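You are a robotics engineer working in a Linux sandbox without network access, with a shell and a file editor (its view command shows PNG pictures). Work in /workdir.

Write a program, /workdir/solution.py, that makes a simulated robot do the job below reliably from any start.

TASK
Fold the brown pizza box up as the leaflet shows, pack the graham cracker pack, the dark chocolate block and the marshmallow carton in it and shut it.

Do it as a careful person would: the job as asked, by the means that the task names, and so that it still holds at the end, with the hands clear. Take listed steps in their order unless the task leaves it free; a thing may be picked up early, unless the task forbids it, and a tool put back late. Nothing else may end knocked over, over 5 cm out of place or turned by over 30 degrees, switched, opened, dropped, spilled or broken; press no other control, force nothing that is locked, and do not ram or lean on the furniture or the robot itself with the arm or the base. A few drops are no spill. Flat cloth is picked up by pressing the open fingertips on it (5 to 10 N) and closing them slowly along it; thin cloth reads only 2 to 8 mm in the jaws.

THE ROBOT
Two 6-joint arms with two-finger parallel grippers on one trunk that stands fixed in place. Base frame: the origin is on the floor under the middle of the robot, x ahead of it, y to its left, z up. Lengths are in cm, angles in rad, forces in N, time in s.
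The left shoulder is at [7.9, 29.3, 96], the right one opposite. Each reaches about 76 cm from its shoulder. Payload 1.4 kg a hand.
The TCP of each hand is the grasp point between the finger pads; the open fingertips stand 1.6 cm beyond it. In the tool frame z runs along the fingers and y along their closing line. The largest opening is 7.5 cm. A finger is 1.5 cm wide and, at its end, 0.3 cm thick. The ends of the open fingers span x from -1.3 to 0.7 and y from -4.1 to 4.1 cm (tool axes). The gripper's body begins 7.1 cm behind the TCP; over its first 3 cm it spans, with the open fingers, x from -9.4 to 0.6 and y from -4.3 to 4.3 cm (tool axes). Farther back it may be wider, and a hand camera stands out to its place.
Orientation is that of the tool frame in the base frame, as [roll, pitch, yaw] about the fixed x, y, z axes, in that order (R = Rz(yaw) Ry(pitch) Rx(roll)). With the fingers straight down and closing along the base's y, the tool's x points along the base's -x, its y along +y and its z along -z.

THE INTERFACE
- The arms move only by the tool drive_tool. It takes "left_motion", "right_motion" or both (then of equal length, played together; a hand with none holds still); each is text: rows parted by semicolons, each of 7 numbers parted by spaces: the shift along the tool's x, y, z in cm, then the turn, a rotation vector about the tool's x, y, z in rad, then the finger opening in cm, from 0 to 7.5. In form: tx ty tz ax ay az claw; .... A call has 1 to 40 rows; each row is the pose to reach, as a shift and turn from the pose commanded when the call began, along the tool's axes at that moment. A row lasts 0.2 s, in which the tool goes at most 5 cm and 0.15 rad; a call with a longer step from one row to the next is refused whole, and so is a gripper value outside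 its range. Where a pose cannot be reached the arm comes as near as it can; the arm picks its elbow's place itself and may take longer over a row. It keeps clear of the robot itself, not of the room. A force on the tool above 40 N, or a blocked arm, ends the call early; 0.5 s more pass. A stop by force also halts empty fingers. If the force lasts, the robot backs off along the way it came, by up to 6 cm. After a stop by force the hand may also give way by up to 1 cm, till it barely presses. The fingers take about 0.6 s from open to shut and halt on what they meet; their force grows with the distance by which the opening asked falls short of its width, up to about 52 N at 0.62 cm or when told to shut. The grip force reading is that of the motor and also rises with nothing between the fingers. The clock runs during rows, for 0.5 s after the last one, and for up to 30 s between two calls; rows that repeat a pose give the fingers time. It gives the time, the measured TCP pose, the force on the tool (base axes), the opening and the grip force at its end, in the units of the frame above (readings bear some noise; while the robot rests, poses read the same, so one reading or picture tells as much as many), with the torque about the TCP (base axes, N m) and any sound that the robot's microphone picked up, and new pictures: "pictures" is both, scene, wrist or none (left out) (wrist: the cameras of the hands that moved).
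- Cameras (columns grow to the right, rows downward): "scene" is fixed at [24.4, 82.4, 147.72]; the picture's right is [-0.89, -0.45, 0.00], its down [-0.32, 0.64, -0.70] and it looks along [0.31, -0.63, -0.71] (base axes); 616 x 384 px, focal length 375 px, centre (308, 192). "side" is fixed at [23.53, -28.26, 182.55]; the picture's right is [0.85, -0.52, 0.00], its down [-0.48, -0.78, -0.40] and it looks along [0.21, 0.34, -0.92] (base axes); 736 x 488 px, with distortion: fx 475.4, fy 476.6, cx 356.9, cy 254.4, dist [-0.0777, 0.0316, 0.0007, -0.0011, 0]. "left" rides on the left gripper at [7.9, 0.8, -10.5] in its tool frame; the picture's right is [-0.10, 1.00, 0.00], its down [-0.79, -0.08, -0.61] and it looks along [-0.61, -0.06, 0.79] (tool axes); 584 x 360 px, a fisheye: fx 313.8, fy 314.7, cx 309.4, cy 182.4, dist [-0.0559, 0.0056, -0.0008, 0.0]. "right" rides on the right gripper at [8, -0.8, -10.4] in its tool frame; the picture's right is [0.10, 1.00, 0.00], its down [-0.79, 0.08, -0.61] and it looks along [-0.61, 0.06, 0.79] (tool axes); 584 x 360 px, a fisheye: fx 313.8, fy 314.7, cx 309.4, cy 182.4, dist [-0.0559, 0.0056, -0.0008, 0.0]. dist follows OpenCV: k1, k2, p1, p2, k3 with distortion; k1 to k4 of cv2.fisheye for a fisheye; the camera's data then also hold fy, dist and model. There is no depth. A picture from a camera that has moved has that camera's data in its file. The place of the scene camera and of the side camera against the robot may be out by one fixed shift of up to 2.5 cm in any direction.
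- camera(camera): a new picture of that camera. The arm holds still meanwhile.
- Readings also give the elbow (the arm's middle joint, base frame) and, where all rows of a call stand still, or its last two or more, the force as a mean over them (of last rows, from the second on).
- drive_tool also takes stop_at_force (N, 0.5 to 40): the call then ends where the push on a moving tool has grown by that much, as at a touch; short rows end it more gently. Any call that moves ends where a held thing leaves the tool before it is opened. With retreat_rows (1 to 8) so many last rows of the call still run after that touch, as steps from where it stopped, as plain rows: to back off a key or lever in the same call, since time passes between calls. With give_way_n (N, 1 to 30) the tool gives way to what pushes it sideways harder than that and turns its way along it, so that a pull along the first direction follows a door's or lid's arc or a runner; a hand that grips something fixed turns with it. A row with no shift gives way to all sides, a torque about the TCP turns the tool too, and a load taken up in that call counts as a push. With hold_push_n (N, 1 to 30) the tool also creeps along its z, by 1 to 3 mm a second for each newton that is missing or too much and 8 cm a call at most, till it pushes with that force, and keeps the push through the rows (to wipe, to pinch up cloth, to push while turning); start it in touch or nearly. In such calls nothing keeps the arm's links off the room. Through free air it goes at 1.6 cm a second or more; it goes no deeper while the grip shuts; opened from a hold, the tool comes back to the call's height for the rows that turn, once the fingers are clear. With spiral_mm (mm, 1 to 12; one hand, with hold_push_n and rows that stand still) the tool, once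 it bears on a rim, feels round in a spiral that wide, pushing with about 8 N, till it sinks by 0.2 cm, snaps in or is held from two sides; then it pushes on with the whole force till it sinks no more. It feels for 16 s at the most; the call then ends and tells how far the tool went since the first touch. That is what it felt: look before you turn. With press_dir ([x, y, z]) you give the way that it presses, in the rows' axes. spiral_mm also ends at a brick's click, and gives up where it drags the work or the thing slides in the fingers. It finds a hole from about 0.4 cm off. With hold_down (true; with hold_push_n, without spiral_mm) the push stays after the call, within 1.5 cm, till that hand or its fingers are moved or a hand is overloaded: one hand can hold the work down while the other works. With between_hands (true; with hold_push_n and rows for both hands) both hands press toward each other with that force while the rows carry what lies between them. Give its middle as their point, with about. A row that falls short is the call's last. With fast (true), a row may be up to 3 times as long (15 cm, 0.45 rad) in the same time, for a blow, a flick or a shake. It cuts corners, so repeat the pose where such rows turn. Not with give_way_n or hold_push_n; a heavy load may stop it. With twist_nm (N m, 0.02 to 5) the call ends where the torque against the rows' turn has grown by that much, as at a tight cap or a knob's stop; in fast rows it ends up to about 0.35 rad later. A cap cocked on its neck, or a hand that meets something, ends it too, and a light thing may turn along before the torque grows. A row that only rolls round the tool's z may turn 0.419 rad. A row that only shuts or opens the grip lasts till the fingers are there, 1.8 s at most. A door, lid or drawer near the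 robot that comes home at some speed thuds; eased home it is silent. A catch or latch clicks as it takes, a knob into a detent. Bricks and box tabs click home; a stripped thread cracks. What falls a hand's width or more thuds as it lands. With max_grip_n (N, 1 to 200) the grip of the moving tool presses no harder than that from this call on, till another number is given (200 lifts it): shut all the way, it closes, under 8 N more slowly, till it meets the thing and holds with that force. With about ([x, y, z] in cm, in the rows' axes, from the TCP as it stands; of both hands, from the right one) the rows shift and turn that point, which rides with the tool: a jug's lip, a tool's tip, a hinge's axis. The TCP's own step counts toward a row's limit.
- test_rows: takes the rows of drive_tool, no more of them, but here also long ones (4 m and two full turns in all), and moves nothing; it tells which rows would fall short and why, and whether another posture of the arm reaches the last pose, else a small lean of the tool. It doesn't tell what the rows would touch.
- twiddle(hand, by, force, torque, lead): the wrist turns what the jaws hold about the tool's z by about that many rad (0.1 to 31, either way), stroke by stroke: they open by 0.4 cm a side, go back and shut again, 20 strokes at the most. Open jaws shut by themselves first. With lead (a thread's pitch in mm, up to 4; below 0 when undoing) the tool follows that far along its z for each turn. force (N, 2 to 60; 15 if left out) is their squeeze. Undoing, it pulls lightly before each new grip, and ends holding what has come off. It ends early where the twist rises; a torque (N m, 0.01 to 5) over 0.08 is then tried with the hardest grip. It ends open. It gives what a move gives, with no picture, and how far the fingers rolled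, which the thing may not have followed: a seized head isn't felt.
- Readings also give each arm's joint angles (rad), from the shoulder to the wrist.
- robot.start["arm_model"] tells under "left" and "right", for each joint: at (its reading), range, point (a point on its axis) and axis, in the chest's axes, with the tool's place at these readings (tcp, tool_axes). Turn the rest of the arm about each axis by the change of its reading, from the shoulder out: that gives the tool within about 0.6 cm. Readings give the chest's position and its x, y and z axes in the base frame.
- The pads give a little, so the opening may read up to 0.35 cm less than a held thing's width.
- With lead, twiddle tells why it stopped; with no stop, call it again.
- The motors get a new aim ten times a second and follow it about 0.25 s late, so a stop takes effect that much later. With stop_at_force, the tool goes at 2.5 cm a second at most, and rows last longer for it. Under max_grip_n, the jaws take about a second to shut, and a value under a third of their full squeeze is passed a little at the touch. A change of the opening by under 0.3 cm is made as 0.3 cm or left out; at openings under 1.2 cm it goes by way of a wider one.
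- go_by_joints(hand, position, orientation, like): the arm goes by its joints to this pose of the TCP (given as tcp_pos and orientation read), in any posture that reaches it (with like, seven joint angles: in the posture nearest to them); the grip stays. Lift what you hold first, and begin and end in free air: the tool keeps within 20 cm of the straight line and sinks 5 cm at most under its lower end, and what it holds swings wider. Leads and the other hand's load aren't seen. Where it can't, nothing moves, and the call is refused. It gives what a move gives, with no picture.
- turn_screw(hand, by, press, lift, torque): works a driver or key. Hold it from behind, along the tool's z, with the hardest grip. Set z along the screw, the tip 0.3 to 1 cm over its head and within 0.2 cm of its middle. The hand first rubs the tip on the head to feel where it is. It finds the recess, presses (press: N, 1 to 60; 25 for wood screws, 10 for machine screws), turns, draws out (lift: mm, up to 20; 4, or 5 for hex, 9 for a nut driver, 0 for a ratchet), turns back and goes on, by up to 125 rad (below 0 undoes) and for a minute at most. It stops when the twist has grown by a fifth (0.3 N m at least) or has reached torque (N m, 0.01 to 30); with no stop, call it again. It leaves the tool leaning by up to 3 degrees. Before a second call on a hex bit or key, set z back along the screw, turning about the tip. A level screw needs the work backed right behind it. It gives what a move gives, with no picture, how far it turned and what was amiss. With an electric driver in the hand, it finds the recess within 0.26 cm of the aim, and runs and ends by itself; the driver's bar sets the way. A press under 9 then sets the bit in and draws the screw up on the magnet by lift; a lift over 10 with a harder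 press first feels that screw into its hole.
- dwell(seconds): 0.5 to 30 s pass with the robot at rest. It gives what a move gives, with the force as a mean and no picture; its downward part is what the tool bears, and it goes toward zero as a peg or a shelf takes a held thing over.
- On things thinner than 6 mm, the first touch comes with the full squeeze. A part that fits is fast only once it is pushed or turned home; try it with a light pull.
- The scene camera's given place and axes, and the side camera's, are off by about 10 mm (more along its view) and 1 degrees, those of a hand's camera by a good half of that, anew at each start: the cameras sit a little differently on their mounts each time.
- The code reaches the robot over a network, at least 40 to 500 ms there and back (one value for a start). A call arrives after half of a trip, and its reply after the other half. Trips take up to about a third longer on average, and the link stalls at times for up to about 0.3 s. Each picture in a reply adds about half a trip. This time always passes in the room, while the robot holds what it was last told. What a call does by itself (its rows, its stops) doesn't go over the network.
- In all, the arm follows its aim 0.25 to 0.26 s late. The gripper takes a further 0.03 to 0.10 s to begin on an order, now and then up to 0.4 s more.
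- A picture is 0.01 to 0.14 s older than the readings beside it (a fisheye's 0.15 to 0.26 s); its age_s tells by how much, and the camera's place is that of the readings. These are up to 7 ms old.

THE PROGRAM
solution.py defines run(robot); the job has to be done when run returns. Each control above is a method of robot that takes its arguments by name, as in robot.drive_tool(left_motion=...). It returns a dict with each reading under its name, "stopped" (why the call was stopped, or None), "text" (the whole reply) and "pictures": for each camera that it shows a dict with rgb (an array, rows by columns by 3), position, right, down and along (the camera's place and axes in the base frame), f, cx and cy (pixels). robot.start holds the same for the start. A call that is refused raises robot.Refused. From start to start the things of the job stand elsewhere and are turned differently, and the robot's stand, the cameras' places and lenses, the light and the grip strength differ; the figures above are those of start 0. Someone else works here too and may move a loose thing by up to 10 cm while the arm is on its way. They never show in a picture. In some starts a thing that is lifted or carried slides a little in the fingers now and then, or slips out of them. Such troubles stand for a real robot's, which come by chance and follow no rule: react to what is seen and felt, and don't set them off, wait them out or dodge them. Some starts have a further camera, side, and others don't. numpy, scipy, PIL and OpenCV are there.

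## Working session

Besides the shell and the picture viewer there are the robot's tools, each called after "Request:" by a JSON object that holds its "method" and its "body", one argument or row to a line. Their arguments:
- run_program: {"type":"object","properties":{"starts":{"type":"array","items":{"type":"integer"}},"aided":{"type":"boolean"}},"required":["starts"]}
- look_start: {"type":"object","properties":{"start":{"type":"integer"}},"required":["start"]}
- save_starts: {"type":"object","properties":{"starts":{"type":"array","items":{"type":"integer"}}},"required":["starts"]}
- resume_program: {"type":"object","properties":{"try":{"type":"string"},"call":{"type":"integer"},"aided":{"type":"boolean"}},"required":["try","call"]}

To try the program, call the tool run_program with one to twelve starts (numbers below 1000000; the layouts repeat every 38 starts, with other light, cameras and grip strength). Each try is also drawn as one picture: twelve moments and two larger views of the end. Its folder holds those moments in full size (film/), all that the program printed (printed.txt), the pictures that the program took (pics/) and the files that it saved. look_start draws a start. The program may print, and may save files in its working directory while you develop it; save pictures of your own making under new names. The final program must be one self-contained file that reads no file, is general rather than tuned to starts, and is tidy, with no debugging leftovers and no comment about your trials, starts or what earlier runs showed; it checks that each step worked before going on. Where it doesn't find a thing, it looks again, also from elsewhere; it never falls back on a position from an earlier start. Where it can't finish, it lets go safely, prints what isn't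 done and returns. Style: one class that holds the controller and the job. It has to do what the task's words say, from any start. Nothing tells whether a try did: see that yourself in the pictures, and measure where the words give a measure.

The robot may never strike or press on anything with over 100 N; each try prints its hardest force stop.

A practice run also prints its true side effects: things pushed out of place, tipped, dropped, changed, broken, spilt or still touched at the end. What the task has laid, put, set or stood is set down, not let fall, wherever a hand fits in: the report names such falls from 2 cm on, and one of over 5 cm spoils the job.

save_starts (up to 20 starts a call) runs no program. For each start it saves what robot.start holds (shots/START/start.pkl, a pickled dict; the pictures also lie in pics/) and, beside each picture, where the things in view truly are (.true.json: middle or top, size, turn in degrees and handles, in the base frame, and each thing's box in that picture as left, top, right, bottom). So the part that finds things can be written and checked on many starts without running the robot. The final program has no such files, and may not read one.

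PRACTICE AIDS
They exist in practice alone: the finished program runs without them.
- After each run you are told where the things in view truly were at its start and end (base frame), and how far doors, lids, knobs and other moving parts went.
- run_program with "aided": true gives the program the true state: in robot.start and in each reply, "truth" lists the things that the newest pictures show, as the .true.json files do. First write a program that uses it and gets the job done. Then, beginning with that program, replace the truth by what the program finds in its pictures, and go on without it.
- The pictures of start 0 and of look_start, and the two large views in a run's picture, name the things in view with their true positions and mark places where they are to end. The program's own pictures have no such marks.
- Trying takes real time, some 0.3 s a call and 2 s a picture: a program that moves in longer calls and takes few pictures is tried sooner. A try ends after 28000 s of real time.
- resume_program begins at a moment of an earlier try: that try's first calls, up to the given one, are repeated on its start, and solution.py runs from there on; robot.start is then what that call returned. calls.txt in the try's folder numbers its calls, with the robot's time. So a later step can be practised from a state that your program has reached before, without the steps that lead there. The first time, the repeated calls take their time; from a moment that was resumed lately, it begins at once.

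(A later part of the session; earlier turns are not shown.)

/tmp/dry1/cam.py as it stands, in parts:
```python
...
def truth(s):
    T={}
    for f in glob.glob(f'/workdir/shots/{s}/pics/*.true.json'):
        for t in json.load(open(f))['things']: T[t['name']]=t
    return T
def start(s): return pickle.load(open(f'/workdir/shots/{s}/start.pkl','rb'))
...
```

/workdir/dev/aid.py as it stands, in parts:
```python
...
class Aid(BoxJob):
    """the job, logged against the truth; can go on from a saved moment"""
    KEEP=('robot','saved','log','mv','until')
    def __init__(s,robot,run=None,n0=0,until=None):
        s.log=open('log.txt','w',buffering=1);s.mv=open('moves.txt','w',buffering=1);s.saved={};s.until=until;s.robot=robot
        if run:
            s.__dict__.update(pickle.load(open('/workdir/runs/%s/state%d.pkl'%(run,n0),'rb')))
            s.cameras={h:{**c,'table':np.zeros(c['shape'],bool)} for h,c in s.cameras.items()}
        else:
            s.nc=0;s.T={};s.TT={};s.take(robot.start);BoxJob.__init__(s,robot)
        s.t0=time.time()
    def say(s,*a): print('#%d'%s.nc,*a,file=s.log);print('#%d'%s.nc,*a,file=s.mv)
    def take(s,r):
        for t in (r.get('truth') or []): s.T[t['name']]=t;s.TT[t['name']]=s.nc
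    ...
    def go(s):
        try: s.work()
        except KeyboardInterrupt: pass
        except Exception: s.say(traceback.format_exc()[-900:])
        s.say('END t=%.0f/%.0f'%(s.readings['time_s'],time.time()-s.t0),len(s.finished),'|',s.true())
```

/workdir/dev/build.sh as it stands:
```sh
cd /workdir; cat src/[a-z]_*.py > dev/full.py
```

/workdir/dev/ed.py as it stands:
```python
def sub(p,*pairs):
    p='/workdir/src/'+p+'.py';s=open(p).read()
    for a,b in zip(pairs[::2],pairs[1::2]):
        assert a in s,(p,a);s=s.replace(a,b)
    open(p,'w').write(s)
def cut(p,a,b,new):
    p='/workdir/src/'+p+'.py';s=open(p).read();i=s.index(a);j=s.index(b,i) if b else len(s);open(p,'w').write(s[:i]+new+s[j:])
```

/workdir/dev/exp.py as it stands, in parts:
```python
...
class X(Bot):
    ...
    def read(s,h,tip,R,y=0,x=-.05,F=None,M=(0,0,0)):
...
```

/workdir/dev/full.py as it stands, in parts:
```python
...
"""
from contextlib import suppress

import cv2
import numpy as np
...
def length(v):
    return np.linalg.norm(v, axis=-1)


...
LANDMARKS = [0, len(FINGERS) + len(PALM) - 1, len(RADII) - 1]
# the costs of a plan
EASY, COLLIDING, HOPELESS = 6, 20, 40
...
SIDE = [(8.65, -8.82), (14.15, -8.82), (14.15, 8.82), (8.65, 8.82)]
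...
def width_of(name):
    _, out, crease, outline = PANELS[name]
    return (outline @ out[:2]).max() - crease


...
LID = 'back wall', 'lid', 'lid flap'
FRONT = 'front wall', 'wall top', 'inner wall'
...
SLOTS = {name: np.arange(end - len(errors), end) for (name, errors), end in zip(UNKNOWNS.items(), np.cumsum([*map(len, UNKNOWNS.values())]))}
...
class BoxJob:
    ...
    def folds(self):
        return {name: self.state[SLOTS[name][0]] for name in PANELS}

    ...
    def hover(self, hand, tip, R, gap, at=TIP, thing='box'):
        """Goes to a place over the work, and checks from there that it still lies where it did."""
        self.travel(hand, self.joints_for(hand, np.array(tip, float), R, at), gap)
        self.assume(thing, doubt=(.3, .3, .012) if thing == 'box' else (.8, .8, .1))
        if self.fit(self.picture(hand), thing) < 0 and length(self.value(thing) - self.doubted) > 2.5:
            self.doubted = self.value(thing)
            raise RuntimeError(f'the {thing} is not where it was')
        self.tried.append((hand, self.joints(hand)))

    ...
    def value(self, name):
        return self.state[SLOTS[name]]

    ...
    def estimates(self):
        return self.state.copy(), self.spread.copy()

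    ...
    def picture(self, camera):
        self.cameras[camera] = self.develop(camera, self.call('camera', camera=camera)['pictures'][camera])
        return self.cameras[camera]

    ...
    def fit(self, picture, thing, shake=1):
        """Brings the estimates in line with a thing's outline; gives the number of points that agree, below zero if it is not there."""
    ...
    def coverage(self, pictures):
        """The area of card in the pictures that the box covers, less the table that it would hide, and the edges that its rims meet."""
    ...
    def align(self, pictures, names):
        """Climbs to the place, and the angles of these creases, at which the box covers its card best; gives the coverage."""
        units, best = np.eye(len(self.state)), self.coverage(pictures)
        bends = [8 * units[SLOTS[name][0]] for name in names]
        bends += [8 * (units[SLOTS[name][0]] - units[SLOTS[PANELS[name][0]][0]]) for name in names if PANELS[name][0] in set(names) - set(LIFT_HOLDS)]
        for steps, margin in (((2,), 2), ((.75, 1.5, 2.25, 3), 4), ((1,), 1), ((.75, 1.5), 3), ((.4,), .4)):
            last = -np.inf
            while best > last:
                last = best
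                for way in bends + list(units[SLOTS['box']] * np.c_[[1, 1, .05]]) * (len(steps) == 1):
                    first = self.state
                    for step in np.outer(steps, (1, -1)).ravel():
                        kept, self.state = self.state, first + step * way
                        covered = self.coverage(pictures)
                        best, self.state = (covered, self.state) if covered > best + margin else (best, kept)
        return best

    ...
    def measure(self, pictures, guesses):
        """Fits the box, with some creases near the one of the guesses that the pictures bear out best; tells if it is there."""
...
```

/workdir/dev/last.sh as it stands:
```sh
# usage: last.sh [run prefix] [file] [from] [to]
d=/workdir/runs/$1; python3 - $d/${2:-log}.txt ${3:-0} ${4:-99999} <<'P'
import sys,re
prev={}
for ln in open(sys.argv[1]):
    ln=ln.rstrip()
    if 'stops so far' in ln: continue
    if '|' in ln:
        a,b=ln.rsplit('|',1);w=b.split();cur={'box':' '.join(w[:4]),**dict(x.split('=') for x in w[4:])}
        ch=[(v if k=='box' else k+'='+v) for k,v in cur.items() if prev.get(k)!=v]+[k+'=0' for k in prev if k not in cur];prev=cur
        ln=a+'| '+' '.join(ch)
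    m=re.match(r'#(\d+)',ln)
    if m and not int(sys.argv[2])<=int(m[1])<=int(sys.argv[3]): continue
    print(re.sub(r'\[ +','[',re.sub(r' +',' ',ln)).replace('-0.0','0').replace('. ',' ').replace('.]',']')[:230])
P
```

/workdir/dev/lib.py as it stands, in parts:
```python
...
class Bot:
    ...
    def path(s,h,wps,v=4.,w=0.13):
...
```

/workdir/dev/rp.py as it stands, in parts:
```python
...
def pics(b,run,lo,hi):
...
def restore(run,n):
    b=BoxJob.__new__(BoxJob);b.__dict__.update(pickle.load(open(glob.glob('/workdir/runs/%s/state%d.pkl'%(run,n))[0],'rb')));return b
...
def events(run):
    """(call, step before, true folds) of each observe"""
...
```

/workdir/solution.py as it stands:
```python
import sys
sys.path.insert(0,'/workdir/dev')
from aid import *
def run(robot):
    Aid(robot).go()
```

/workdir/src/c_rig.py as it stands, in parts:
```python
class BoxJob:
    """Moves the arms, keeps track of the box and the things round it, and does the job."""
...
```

View /workdir/view/b.png

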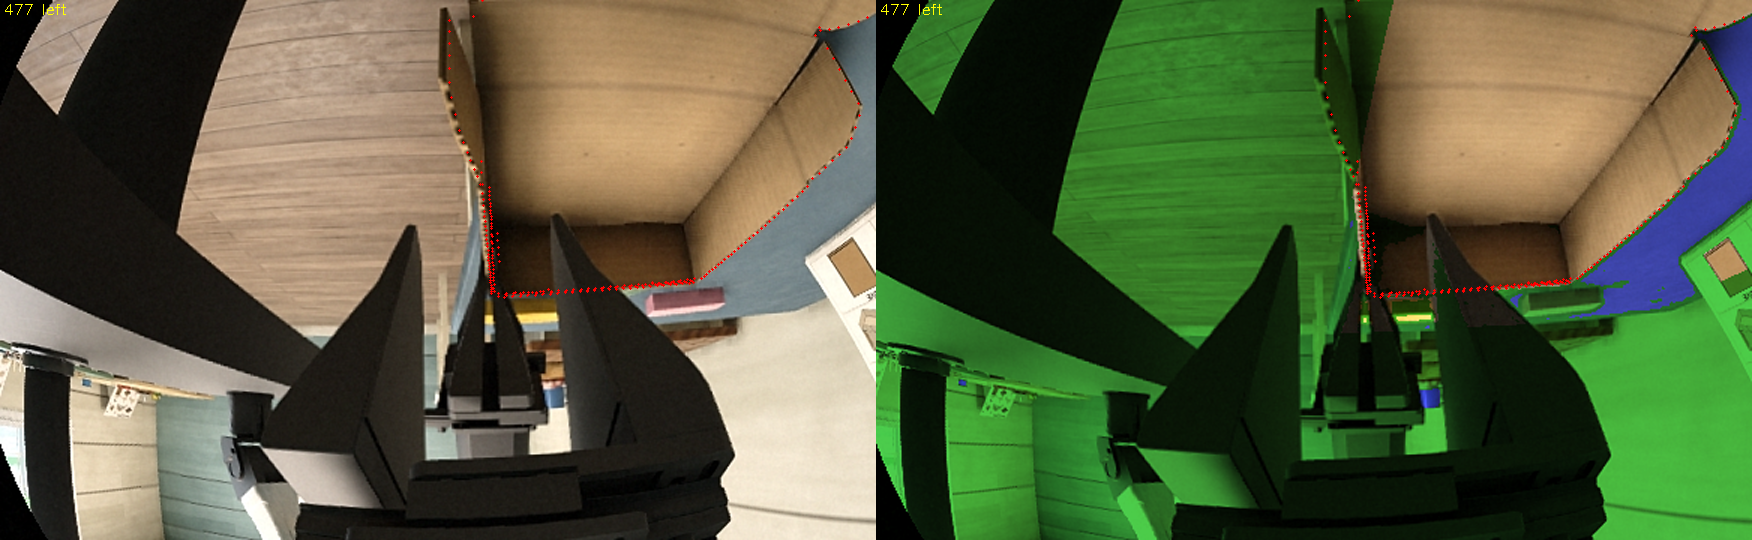

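```bash
cd /workdir/dev && cat t58.py; nproc; for r in 077_start3 077_start24; do bash last.sh $r | grep -E "seen|located|TROUBLE|END" | cut -c1-150 | sed 's/dcb\[[^]]*\][-0-9]*//; s/gcp\[[^]]*\][-0-9]*//; s/mc\[[^]]*\][-0-9]*//' | tail -22; done
```

```text
import sys;sys.path.insert(0,'/workdir/dev')
from rp import *
# re-measure with the pictures of an observation
for run,n,guess in (('076_start15',498,dict(zip(LID,(37,9,2)))),('076_start1',460,dict(zip(LID,(37,9,2)))),('076_start15',348,dict(zip(FRONT,(46,8,16)))),('076_start15',565,{**dict(zip(LID,(32,4,-6))),'far wing':90}),('076_start15',590,dict(zip(LID,(32,4,66)))),('076_start15',660,dict(zip(LID,(89,92,87)))),('076_start1',675,dict(zip(LID,(89,92,87))))):
    b=restore(run,n);b.cameras={};P=pics(b,run,n-8,n)[-4:];T=[e for e in events(run) if e[0]==n][0][2];t0=time.time()
    b.measure(P,[guess]);print(run,n,[(round(b.folds[k]),T[k]) for k in guess],'%.1fs'%(time.time()-t0))
2
#243 seen e[-0.2 0.5 0] | 43.6 11.1 y6 t0 ns=89 nfe=-15 nbe=-15
#273 seen e[-0.1 0.5 0.1] | 43.5 11.0 y6 t0 fs=87 ffe=-10 fbe=-10
#291 seen e[-0.2 0.5 0.1] | 43.6 10.8 y6 t0 iw=11
#315 seen e[-0.4 0.5 0.7] | 43.5 10.7 y5 t0 ns=88 nfe=88 nbe=-11
#339 seen e[-0.3 0.5 0.4] | 43.2 10.8 y5 t0 ffe=87 fbe=-7
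#369 seen e[-0.3 0.4 0.6] fw+4 wt-43 iw+39 | fw=44 wt=1 iw=13
#405 seen e[-0.3 0.4 0.6] | 43.2 10.9 y5 t0 ns=90 fs=89 nfe=90 ffe=90 fw=90 wt=81 iw=98
#428 seen e[-0.3 0.3 -0.2] nbe+3 | 43.1 10.7 y4 t0 ns=89 nbe=89
#446 seen e[-0.4 0.4 -0.5] nbe+3 | 42.2 10.6 y0 t0
#469 seen e[-0.2 0.4 -0.2] nbe+3 | 42.2 10.7 y0 t0 fbe=88
#488 seen e[-0.2 0.4 -0.2] nbe+3 | 42.2 10.8 y0 t0 nbe=88 lf=16
#521 seen e[-0.2 0.5 0] nbe+3 | 42.5 10.7 y0 t0 nbe=89 bw=39 l=10 lf=2
#539 seen e[-0.3 0.4 0.2] nbe+4 | 38.1 10.6 y0 t0 bw=38
#565 seen e[-0.3 0.4 0.6] nbe+4 | 38.0 10.5 y-1 t0 bw=32 l=8 nW=86 lf=-9
#583 seen e[-0.2 0.3 -0.2] nbe+4 | 43.9 7.2 y34 t0
#609 seen e[-0.3 0.6 -0.1] nbe+4 bw+15 l-23 fW+4 lf+19 | 43.9 7.0 y33 t0 bw=39 l=10 fW=91 lf=-10
#635 seen e[-0.3 0.5 -0.2] nbe+4 lf+3 | 43.7 7.0 y33 t0 bw=19 lf=67
#656 located  t0 e[0 0.4 -0.3] nbe+4 lf+3 [103, 40]
#667 located  t0  t0 e[-0.2 0.5 0.3] nbe+4 lf+3 [142, 47, 52]
#678 located  t0  t0  t0 e[-0.1 0.5 0.3] nbe+4 [145, 25, 28, 26]
#715 seen e[-0.2 0.4 0.4] fbe-6 l-6 lf-11 | 43.8 6.8 y32 t0 ns=90 fs=90 nbe=90 fbe=90 bw=88 l=94 nW=88 lf=86
#716 END t=1994/2737 22 | 
#239 seen e[-0.2 0.0 -0.1] | 46.3 8.7 y9 t0 ns=88 fs=83 nfe=-12 nbe=-12
#257 seen e[-0.3 0 0] | 46.4 8.5 y9 t0 iw=12
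#281 seen e[-0.4 0.1 -0.4] | 46.4 8.4 y9 t0 nfe=87
#305 seen e[-0.2 0.2 0.2] | 46.3 8.4 y8 t0 fs=84 ffe=87
#335 seen e[-0.2 0.2 0.2] fw-3 wt+43 iw-42 | ns=87 fw=43 wt=1 iw=13
#371 seen e[-0.4 0.1 -0.5] | 46.4 8.5 y9 t0 ns=89 fs=89 nfe=90 ffe=90 fw=90 wt=81 iw=98
#394 seen e[-0.3 0.1 -0.3] | 46.3 8.4 y8 t0 nbe=87
#412 seen e[-0.3 0.2 -0.4] | 42.4 8.0 y0 t0 nW=1
#435 seen e[-0.1 0.0 -0.1] | fbe=87
#454 seen e[-0.2 0.1 -0.1] | lf=16
#487 seen e[-0.3 0.2 -0.3] | 42.6 7.8 y0 t0 bw=39 l=10 lf=2
#505 seen e[-0.5 0.0 -0.4] | 44.3 -1.1 y8 t0 bw=38
#523 seen e[-0.4 -0.1 0] | 44.3 -1.4 y8 t0
#549 seen e[-0.4 0 -0.2] | 44.1 -1.5 y8 t0 bw=36 l=7 nW=92 lf=-2
#567 seen e[-0.4 0.1 -0.7] | 46.3 4.5 y25 t0
#593 seen e[-0.3 0.0 -0.6] l-4 lf+9 | 45.8 4.2 y25 t0 ns=90 bw=37 l=9 nW=91 fW=89 lf=-4
#619 seen e[-0.2 0.0 0.2] | 45.4 3.8 y24 t0 ns=89 bw=20 l=10 lf=67
#630 located  t0 e[-0.2 0.1 0.4] [136, 48]
#641 located  t0  t0 e[-0.2 0.0 0.5] [152, 48, 47]
#652 located  t0  t0  t0 e[-0.2 0.1 -0.5] [156, 25, 37, 28]
#689 seen e[-0.3 0.1 -0.1] nbe-4 fbe-6 nW-7 lf-12 | 45.7 3.4 y24 t0 ns=90 fs=90 nbe=90 fbe=90 bw=90 l=92 lf=88
#690 END t=1783/2438 22 | 
```

View /workdir/runs/077_start3/film.png

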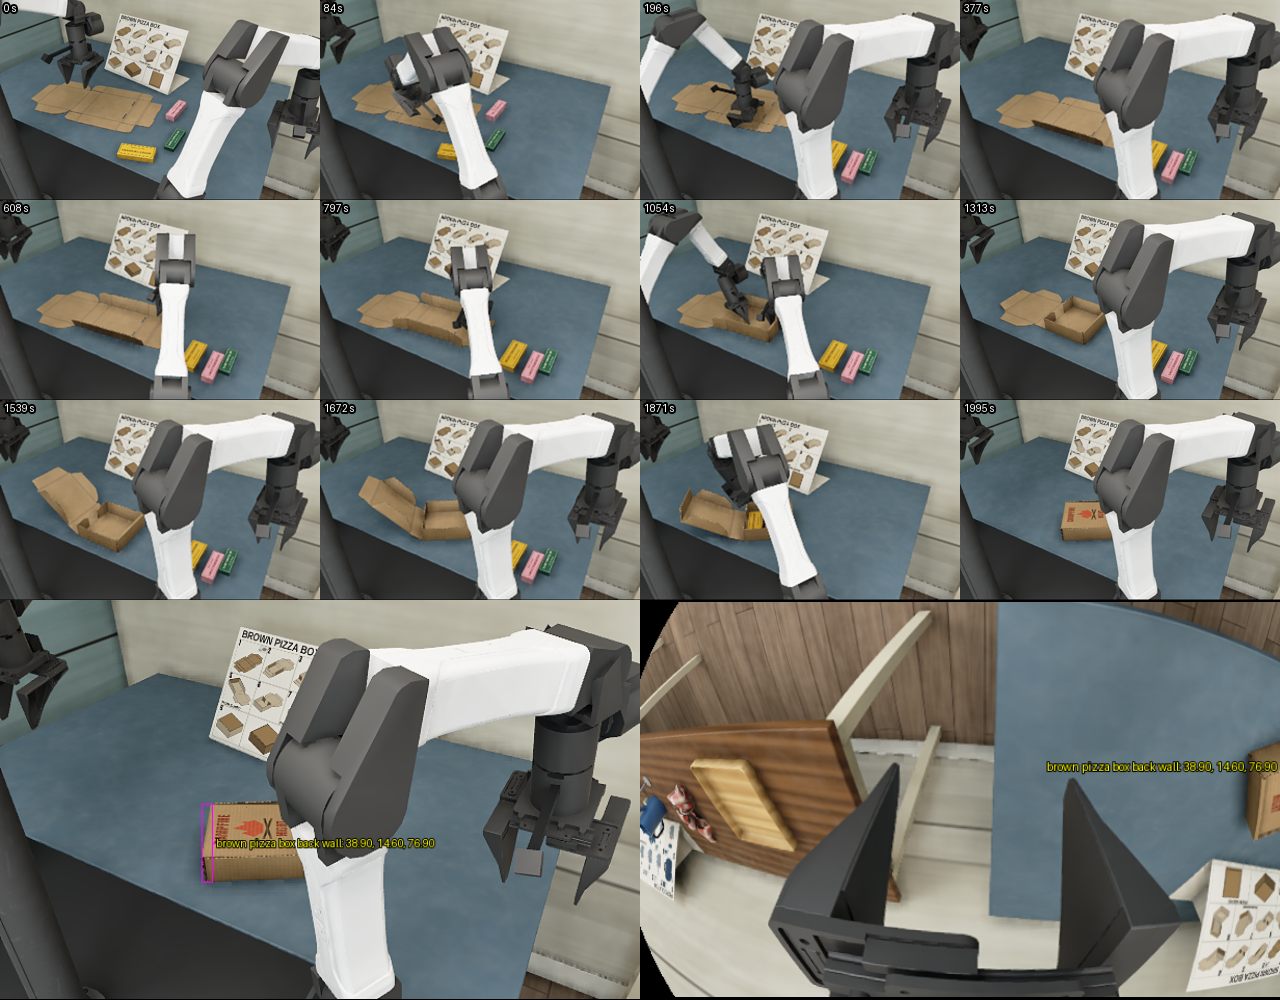

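```bash
cd /workdir/dev && cat > e26.py <<'E'
from ed import *
sub('c_rig',"""        if self.fit(self.picture(hand), thing) < 0 and length(self.value(thing) - self.doubted) > 2.5:""",
"""        if self.fit(self.picture(hand), thing) < 0 and not self.busy and length(self.value(thing) - self.doubted) > 2.5:""")
sub('d_see','''at which the box covers its card best; gives the coverage."""
        units, best = np.eye(len(self.state)), self.coverage(pictures)
''','''at which the box covers its card best; gives the coverage, less a toll for straying."""
        units, best, guess = np.eye(len(self.state)), self.coverage(pictures), self.state
''',"covered = self.coverage(pictures)\n","covered = self.coverage(pictures) - np.square((self.state - guess) / STRAY).sum()\n")
sub('a_head','# the costs of a plan','STRAY = 12\n# the costs of a plan')
E
python3 e26.py; cd ..; bash dev/build.sh; cd dev; cat > t62.py <<'E'
import sys;sys.path.insert(0,'/workdir/dev')
from rp import *
import full
# re-measure all observations after folding steps
H={'roll_front fw':dict(zip(FRONT,(46,8,16))),'raise_lid bw':dict(zip(LID,(37,9,2))),'twist nW':{**dict(zip(LID,(32,4,-6))),'near wing':90},'twist fW':{**dict(zip(LID,(32,4,-6))),'far wing':90},'twist lf':dict(zip(LID,(32,4,66))),'shut_lid l':dict(zip(LID,(89,92,87)))}
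for run in sys.argv[1:]:
    E=events(run)
    for k,(n,step,T) in enumerate(E):
        if step not in H: continue
        hoped=H[step];before={c:E[k-1][2][c] for c in hoped};o=[]
        b=restore(run,n);b.cameras={};P=pics(b,run,n-9,n)[-4:];e=b.estimates()
        for full.STRAY in (999,14,9,6):
            b.state,b.spread=e[0].copy(),e[1].copy()
            b.measure(P,[hoped,before,{c:(hoped[c]+before[c])/2 for c in hoped}]);o.append(' '.join('%+3.0f'%(b.folds[c]-T[c]) for c in hoped))
        print(run[2:],step,[int(T[c]) for c in hoped],' | '.join(o),flush=True)
E
(python3 t62.py 077_start3 076_start15 > /tmp/a.txt 2>&1 & python3 t62.py 077_start24 076_start1 077_start4 > /tmp/b.txt 2>&1; wait); cat /tmp/a.txt /tmp/b.txt
```

```text
7_start3 roll_front fw [44, 1, 13]  -1  +6  -5 |  -1  +6  -5 |  -1  +6  -5 |  -1  +6  -5
7_start3 raise_lid bw [39, 10, 2]  +0  -1  +2 |  +0  -1  +2 |  +0  -1  +2 |  +0  -1  +2
7_start3 twist nW [32, 8, -9, 86]  +1  -2  +8  +0 |  +1  -3  +8  +0 |  +1  -3  +8  +0 |  +1  -3  +8  +0
7_start3 twist fW [39, 10, -10, 91]  -3  +3  +0  +1 |  -3  +3  +0  +1 |  -3  +3  +0  +1 |  -3  +3  +0  +0
7_start3 twist lf [19, 10, 67]  +0  -2  +3 |  +0  -2  +3 |  +0  -2  +3 |  +0  -2  +3
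7_start3 shut_lid l [88, 94, 86]  -0  +1 -14 |  -0  +1 -14 |  -0  +2 -12 |  +0  -3  -2
6_start15 roll_front fw [43, 1, 13]  -5  +9  +1 |  -5  +9  +1 |  -5  +9  +1 |  -7 +13  +1
6_start15 raise_lid bw [34, 18, 2]  -0  +2  -8 |  -0  +2  -8 |  -0  +2  -8 |  -0  +2  -8
6_start15 twist nW [29, 14, -9, 90]  -1  +1  -1  -4 |  -1  +1  -1  -2 |  -1  +1  -1  -2 |  -1  +1  -1  -2
6_start15 twist fW [32, 16, -9, 88]  +0  -0  +3  +1 |  +0  -0  +3  +1 |  +0  -1  +4  +1 |  +0  -1  +4  +1
6_start15 twist lf [12, 16, 66]  -4  +6 -184 |  +1  -1  +1 |  +1  -1  +1 |  +1  -1  +1
6_start15 shut_lid l [88, 94, 86]  -1  -4 -28 |  -0  -4 -19 |  -0  -4 -18 |  -0  -4  -7
7_start24 roll_front fw [43, 1, 13]  -3 +48 -48 |  -3 +37 -35 |  -2 +32 -32 |  +0  +9 -10
7_start24 raise_lid bw [39, 10, 2]  +1  -1  +3 |  +1  -1  +3 |  +1  -1  +3 |  +1  -1  +3
7_start24 twist nW [36, 7, -2, 92]  -1  +0  +1  +0 |  -1  +0  +1  +0 |  -1  +0  +1  +0 |  -1  +0  +1  +0
7_start24 twist fW [37, 9, -4, 89]  +2  -3  +8  +1 |  +2  -3  +8  +1 |  +2  -3  +8  +1 |  +3  -6 +12 -102
7_start24 twist lf [20, 10, 67]  -1  +1  -1 |  -1  +1  -1 |  -1  +1  -1 |  -0  -0  -0
7_start24 shut_lid l [90, 92, 88]  -3  -1 -12 |  -3  -1 -12 |  -3  -1 -12 |  -3  -1 -12
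6_start1 roll_front fw [43, 1, 12]  -2 +35 -35 |  -2 +36 -36 |  -2 +36 -36 |  -3  +5  +1
6_start1 raise_lid bw [36, 10, 2]  -0  +1  +1 |  -0  +1  +1 |  -0  +1  +1 |  -0  +1  +1
6_start1 twist nW [33, 8, -10, 85]  -1  +1  +0  +0 |  -1  +1  +0  +0 |  -1  +1  -0  -1 |  -1  +1  -0  -1
6_start1 twist fW [37, 10, -11, 91]  -5  +7  -8  +0 |  -5  +7  -8  +0 |  -5  +7  -8  +0 |  -5  +7  -8  -0
6_start1 twist lf [35, 10, -11]  -1  +1  +0 |  -1  +1  +0 |  -1  +1  +0 |  -1  +1  +0
6_start1 twist lf [8, 10, 67]  -2  +1  -2 |  -2  +1  -2 |  -2  +1  -2 |  -2  +1  -2
6_start1 shut_lid l [88, 94, 86]  -1  -4 -13 |  -1  -4 -13 |  -1  -4 -13 |  -1  -4 -12
7_start4 roll_front fw [43, 1, 12]  -3 +37 -35 |  -3 +37 -35 |  -3 +34 -32 |  -3 +34 -32
```

```bash
cd /workdir/dev && cat > e27.py <<'E'
from ed import *
cut('d_see','        bends = [8 * units','        for steps, margin in','''        bends = {name: 8 * units[SLOTS[name][0]] for name in names if width_of(name) > 1}
        bends = [*bends.values(), *(bends[a] - bends[b] for a, b in combinations(bends, 2) if {a, b} <= set(FRONT) or {a, b} <= set(LID))]
''')
sub('d_see','/ STRAY)','/ 12)')
sub('a_head','STRAY = 12\n','','from contextlib import suppress\n','from contextlib import suppress\nfrom itertools import combinations\n')
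E
python3 e27.py; cd ..; bash dev/build.sh; cd dev; sed -i 's/for full.STRAY in (999,14,9,6)/for _ in (0,)/' t62.py
(python3 t62.py 077_start3 076_start15 > /tmp/a.txt 2>&1 & python3 t62.py 077_start24 076_start1 077_start4 > /tmp/b.txt 2>&1; wait); cat /tmp/a.txt /tmp/b.txt
```

```text
7_start3 roll_front fw [44, 1, 13]  -1  +6  -6
7_start3 raise_lid bw [39, 10, 2]  +0  -1  +2
7_start3 twist nW [32, 8, -9, 86]  +1  -3  +8  +0
7_start3 twist fW [39, 10, -10, 91]  -3  +3  +0  +1
7_start3 twist lf [19, 10, 67]  +0  -2  +3
7_start3 shut_lid l [88, 94, 86]  -0  +2 -12
6_start15 roll_front fw [43, 1, 13]  -5  -0 +12
6_start15 raise_lid bw [34, 18, 2]  -0  +2  -8
6_start15 twist nW [29, 14, -9, 90]  -1  +1  -1  -2
6_start15 twist fW [32, 16, -9, 88]  +0  -0  +3  +1
6_start15 twist lf [12, 16, 66]  +1  -1  +1
6_start15 shut_lid l [88, 94, 86]  -0  -4 -19
7_start24 roll_front fw [43, 1, 13]  +0  +9 -10
7_start24 raise_lid bw [39, 10, 2]  +1  -1  +3
7_start24 twist nW [36, 7, -2, 92]  -1  +0  +1  +0
7_start24 twist fW [37, 9, -4, 89]  +2  -3  +8  +1
7_start24 twist lf [20, 10, 67]  -1  +1  -1
7_start24 shut_lid l [90, 92, 88]  -3  -1 -12
6_start1 roll_front fw [43, 1, 12]  +0  +5  -5
6_start1 raise_lid bw [36, 10, 2]  -0  +1  +1
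6_start1 twist nW [33, 8, -10, 85]  -1  +1  +0  +0
6_start1 twist fW [37, 10, -11, 91]  -5  +7  -8  +0
6_start1 twist lf [35, 10, -11]  -1  +1  +0
6_start1 twist lf [8, 10, 67]  -2  +1  -2
6_start1 shut_lid l [88, 94, 86]  -1  -4 -13
7_start4 roll_front fw [43, 1, 12]  -4  +6  +3
```

```bash
cd /workdir && cat dev/dryall.sh; timeout 570 bash dev/dryall.sh 4 17 18 19 20 21 22 23 25 26 27 28
```

```text
cd /workdir; export OMP_NUM_THREADS=1; echo "$@" | tr ' ' '\n' | xargs -P 2 -n 1 python3 dev/dry.py
17 46s @37,10,-0.3 [gcp60,-14>48,-19,-1.4] {gcp48,-19>50,-19} [>40,11,-0.3] [>42,14,0.2] [>46,5,0.6] [>44,8,0.2] 
4 69s @52,11,0.4 {dcb55,-20>44,-31} {gcp43,-15>46,-22} [>42,5,0.4] [>42,11,0.0] raise:fs=9 [>44,8,0.0] fold_:nfe=11 fold_:nbe=12 [>46,-1,0.3] 
18 44s @50,12,-0.5 [mc64,-14>54,-25,1.9] [>44,5,-0.5] raise:ns=7 [>42,8,0.0] [>42,14,0.2] [>44,11,0.6] [>44,11,0.3] 
19 53s @48,17,0.4 {dcb43,-18>48,-31} {mc55,-18>46,-22} [>42,5,0.4] [>42,14,0.2] raise:fs=9 [>42,8,0.0] [>42,14,0.2] [>44,8,0.6] [>44,8,0.3] 
20 44s @45,22,-0.1 {mc62,-17>48,-31} {dcb45,-9>50,-19} [>42,11,-0.1] raise:fs=9 [>42,14,0.2] [>46,8,0.6] [>44,5,0.3] 
21 45s @44,26,0.2 {gcp46,-21>44,-31} [dcb28,-8>40,-22,0.5] {mc50,-6>56,-22} [>40,8,0.2] raise:fs=8 [>42,14,0.2] [>44,11,0.6] [>44,8,0.3] 
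22 54s @38,26,-0.5 {mc43,-14>44,-31} {gcp31,-7>40,-19} [dcb63,-6>54,-28,-1.6] [>38,11,-0.5] [>40,11,-0.1] [>42,14,0.2] [>44,5,0.6] [>42,8,0.3] 
23 45s @40,23,-0.2 {gcp42,-12>44,-31} {dcb30,-4>40,-19} [>40,11,-0.2] [>38,8,-0.1] raise:fs=8 [>38,8,0.0] [>42,14,0.2] [>44,8,0.6] [>44,8,0.2] 
25 61s @41,19,0.5 {gcp29,-17>44,-31} {mc38,-15>36,-22} [>38,14,0.5] [>40,14,0.2] raise:fs=8 [>42,8,0.0] [>42,14,0.2] [>46,8,0.6] [>44,5,0.3] 
26 43s @46,12,-0.1 {mc58,-15>44,-34} [>44,11,-0.1] [>42,11,0.0] raise:fs=9 [>42,14,0.2] [>46,8,0.6] [>44,8,0.2] 
27 48s @48,2,0.1 {dcb71,-25>42,-40} [>40,8,0.1] [>40,11,-0.1] [>42,8,0.0] [>42,14,0.2] [>46,8,0.6] [>44,8,0.2] 
28 53s @35,-3,0.2 {dcb53,-18>54,-25} [>40,2,0.2] [>38,5,0.0] [>38,8,-0.1] raise:fs=8 [>38,5,0.0] [>42,14,0.2] [>44,8,0.6] [>44,8,0.3] 
```

```bash
cd /workdir && timeout 570 bash dev/dryall.sh 29 30 32 33 34 36 37 5 6 7 8 9 10 11
```

```text
29 55s @39,10,-0.2 {gcp29,-22>42,-40} {mc56,-19>52,-28} [>38,14,-0.1] [>36,11,0.0] raise:fs=10 [>42,14,0.2] [>42,11,0.8] [>42,14,0.5] [>40,8,0.2] 
30 60s @41,13,0.4 {mc61,-8>48,-31} [>40,14,0.2] raise:fs=8 [>40,8,0.0] [>42,14,0.2] [>46,8,0.6] [>44,8,0.2] 
33 46s @41,27,-0.2 {mc65,-17>48,-34} [dcb40,-4>46,-22,2.2] [>42,11,-0.2] raise:fs=7 [>42,14,0.2] [>44,8,0.6] [>44,8,0.3] 
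32 60s @31,17,-0.0 {gcp24,-27>42,-34} [mc49,-14>46,-22,0.0] [>38,14,-0.0] [>36,8,0.0] [>36,11,-0.1] raise:fs=12 [>36,8,0.2] [>38,5,0.2] [>42,14,0.2] [>42,5,0.5] 
34 46s @36,21,-0.4 {mc54,-18>44,-31} {dcb37,-14>42,-22} {gcp26,-5>30,-25} [>38,8,-0.4] [>40,5,-0.1] [>40,8,0.0] [>42,14,0.2] [>44,5,0.6] [>44,8,0.2] 
36 49s @49,10,0.4 [mc70,-5>56,-28,-2.2] [>44,5,0.4] [>42,8,0.0] [>42,14,0.2] [>46,8,0.6] [>44,8,0.2] 
37 42s @47,2,0.0 [>42,5,0.0] [>40,8,0.0] [>40,11,-0.1] [>42,14,0.2] [>46,8,0.6] [>44,8,0.2] 
5 70s @48,19,-0.2 {mc50,-20>44,-31} {dcb66,-16>46,-22} {gcp41,-7>44,-40} [>48,17,-0.2] start:ns=15 [>42,8,-0.2] [>40,8,0.0] [>40,11,-0.1] [>44,8,0.0] fold_:nfe=16 [>44,8,0.2] fold_:nbe=9 [>40,8,0.0] [>44,-4,0.2] [>46,8,0.6] [>44,8,0.3] 
6 45s @41,13,0.1 {mc63,-3>42,-40} raise:fs=9 [>40,11,0.0] [>42,14,0.2] [>44,8,0.6] [>44,8,0.3] 
8 41s @41,17,-0.1 {mc55,-7>44,-31} {dcb32,-5>52,-22} [>40,11,-0.1] [>42,14,0.2] [>44,8,0.6] [>44,8,0.3] 
7 54s @30,7,0.5 {gcp25,-21>46,-28} {mc49,-14>46,-19} [>36,8,0.5] [>40,8,0.3] raise:fs=8 [>42,8,0.0] [>40,11,0.0] [>42,14,0.2] [>44,8,0.6] [>44,5,0.2] 
9 53s @48,16,0.5 {mc68,-16>46,-28} {dcb56,-15>52,-37} {gcp39,-14>44,-19} [>40,8,0.5] [>42,11,0.0] raise:fs=9 [>42,14,0.2] [>46,5,0.6] [>44,5,0.2] 
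10 61s @45,19,0.5 [mc56,-7>54,-25,0.3] {dcb34,-4>50,-37} [>40,11,0.5] [>40,14,0.2] raise:fs=8 [>42,8,0.0] [>42,14,0.2] [>44,8,0.6] [>44,8,0.3] 
11 45s @31,14,0.1 {dcb40,-19>44,-31} {gcp32,-19>36,-22} [mc50,-17>50,-22,-0.7] [>40,8,0.1] [>38,11,0.0] raise:fs=9 [>42,14,0.2] [>44,8,0.6] [>44,8,0.3] 
```

```bash
cd /workdir && python3 - <<'E'
s=open('dev/aid.py').read()
s=s.replace("def __init__(s,robot,run=None,n0=0,until=None):","def __init__(s,robot,run=None,n0=0,until=None,blind=False):")
s=s.replace("s.take(robot.start);BoxJob.__init__(s,robot)","s.take(robot.start)\n            if blind: robot.start['pictures'].pop('side',0);s.say('NO SIDE CAMERA')\n            BoxJob.__init__(s,robot)")
open('dev/aid.py','w').write(s)
open('solution.py','w').write('''import sys;sys.path.insert(0,'/workdir/dev')
from aid import *
def run(robot):
    x=[t for t in robot.start['truth'] if t['name']=='brown pizza box'][0]['centre']
    Aid(robot,blind=x[1]>24 or x[0]>48.5 and x[1]<10.5).go()
''')
E
python3 - <<'E'
import sys;sys.path.insert(0,'/workdir/dev')
from cam import *
for n in (5,31,32,4,22,36,29,17): print(n,truth(n)['brown pizza box']['centre'])
E
```

```text
5 [47.6, 19.4, 74.1]
31 [31.0, 19.7, 74.1]
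32 [31.4, 16.7, 74.1]
4 [51.6, 10.8, 74.1]
22 [37.7, 25.7, 74.1]
36 [49.0, 10.1, 74.1]
29 [38.7, 9.6, 74.1]
17 [37.2, 10.2, 74.1]
```

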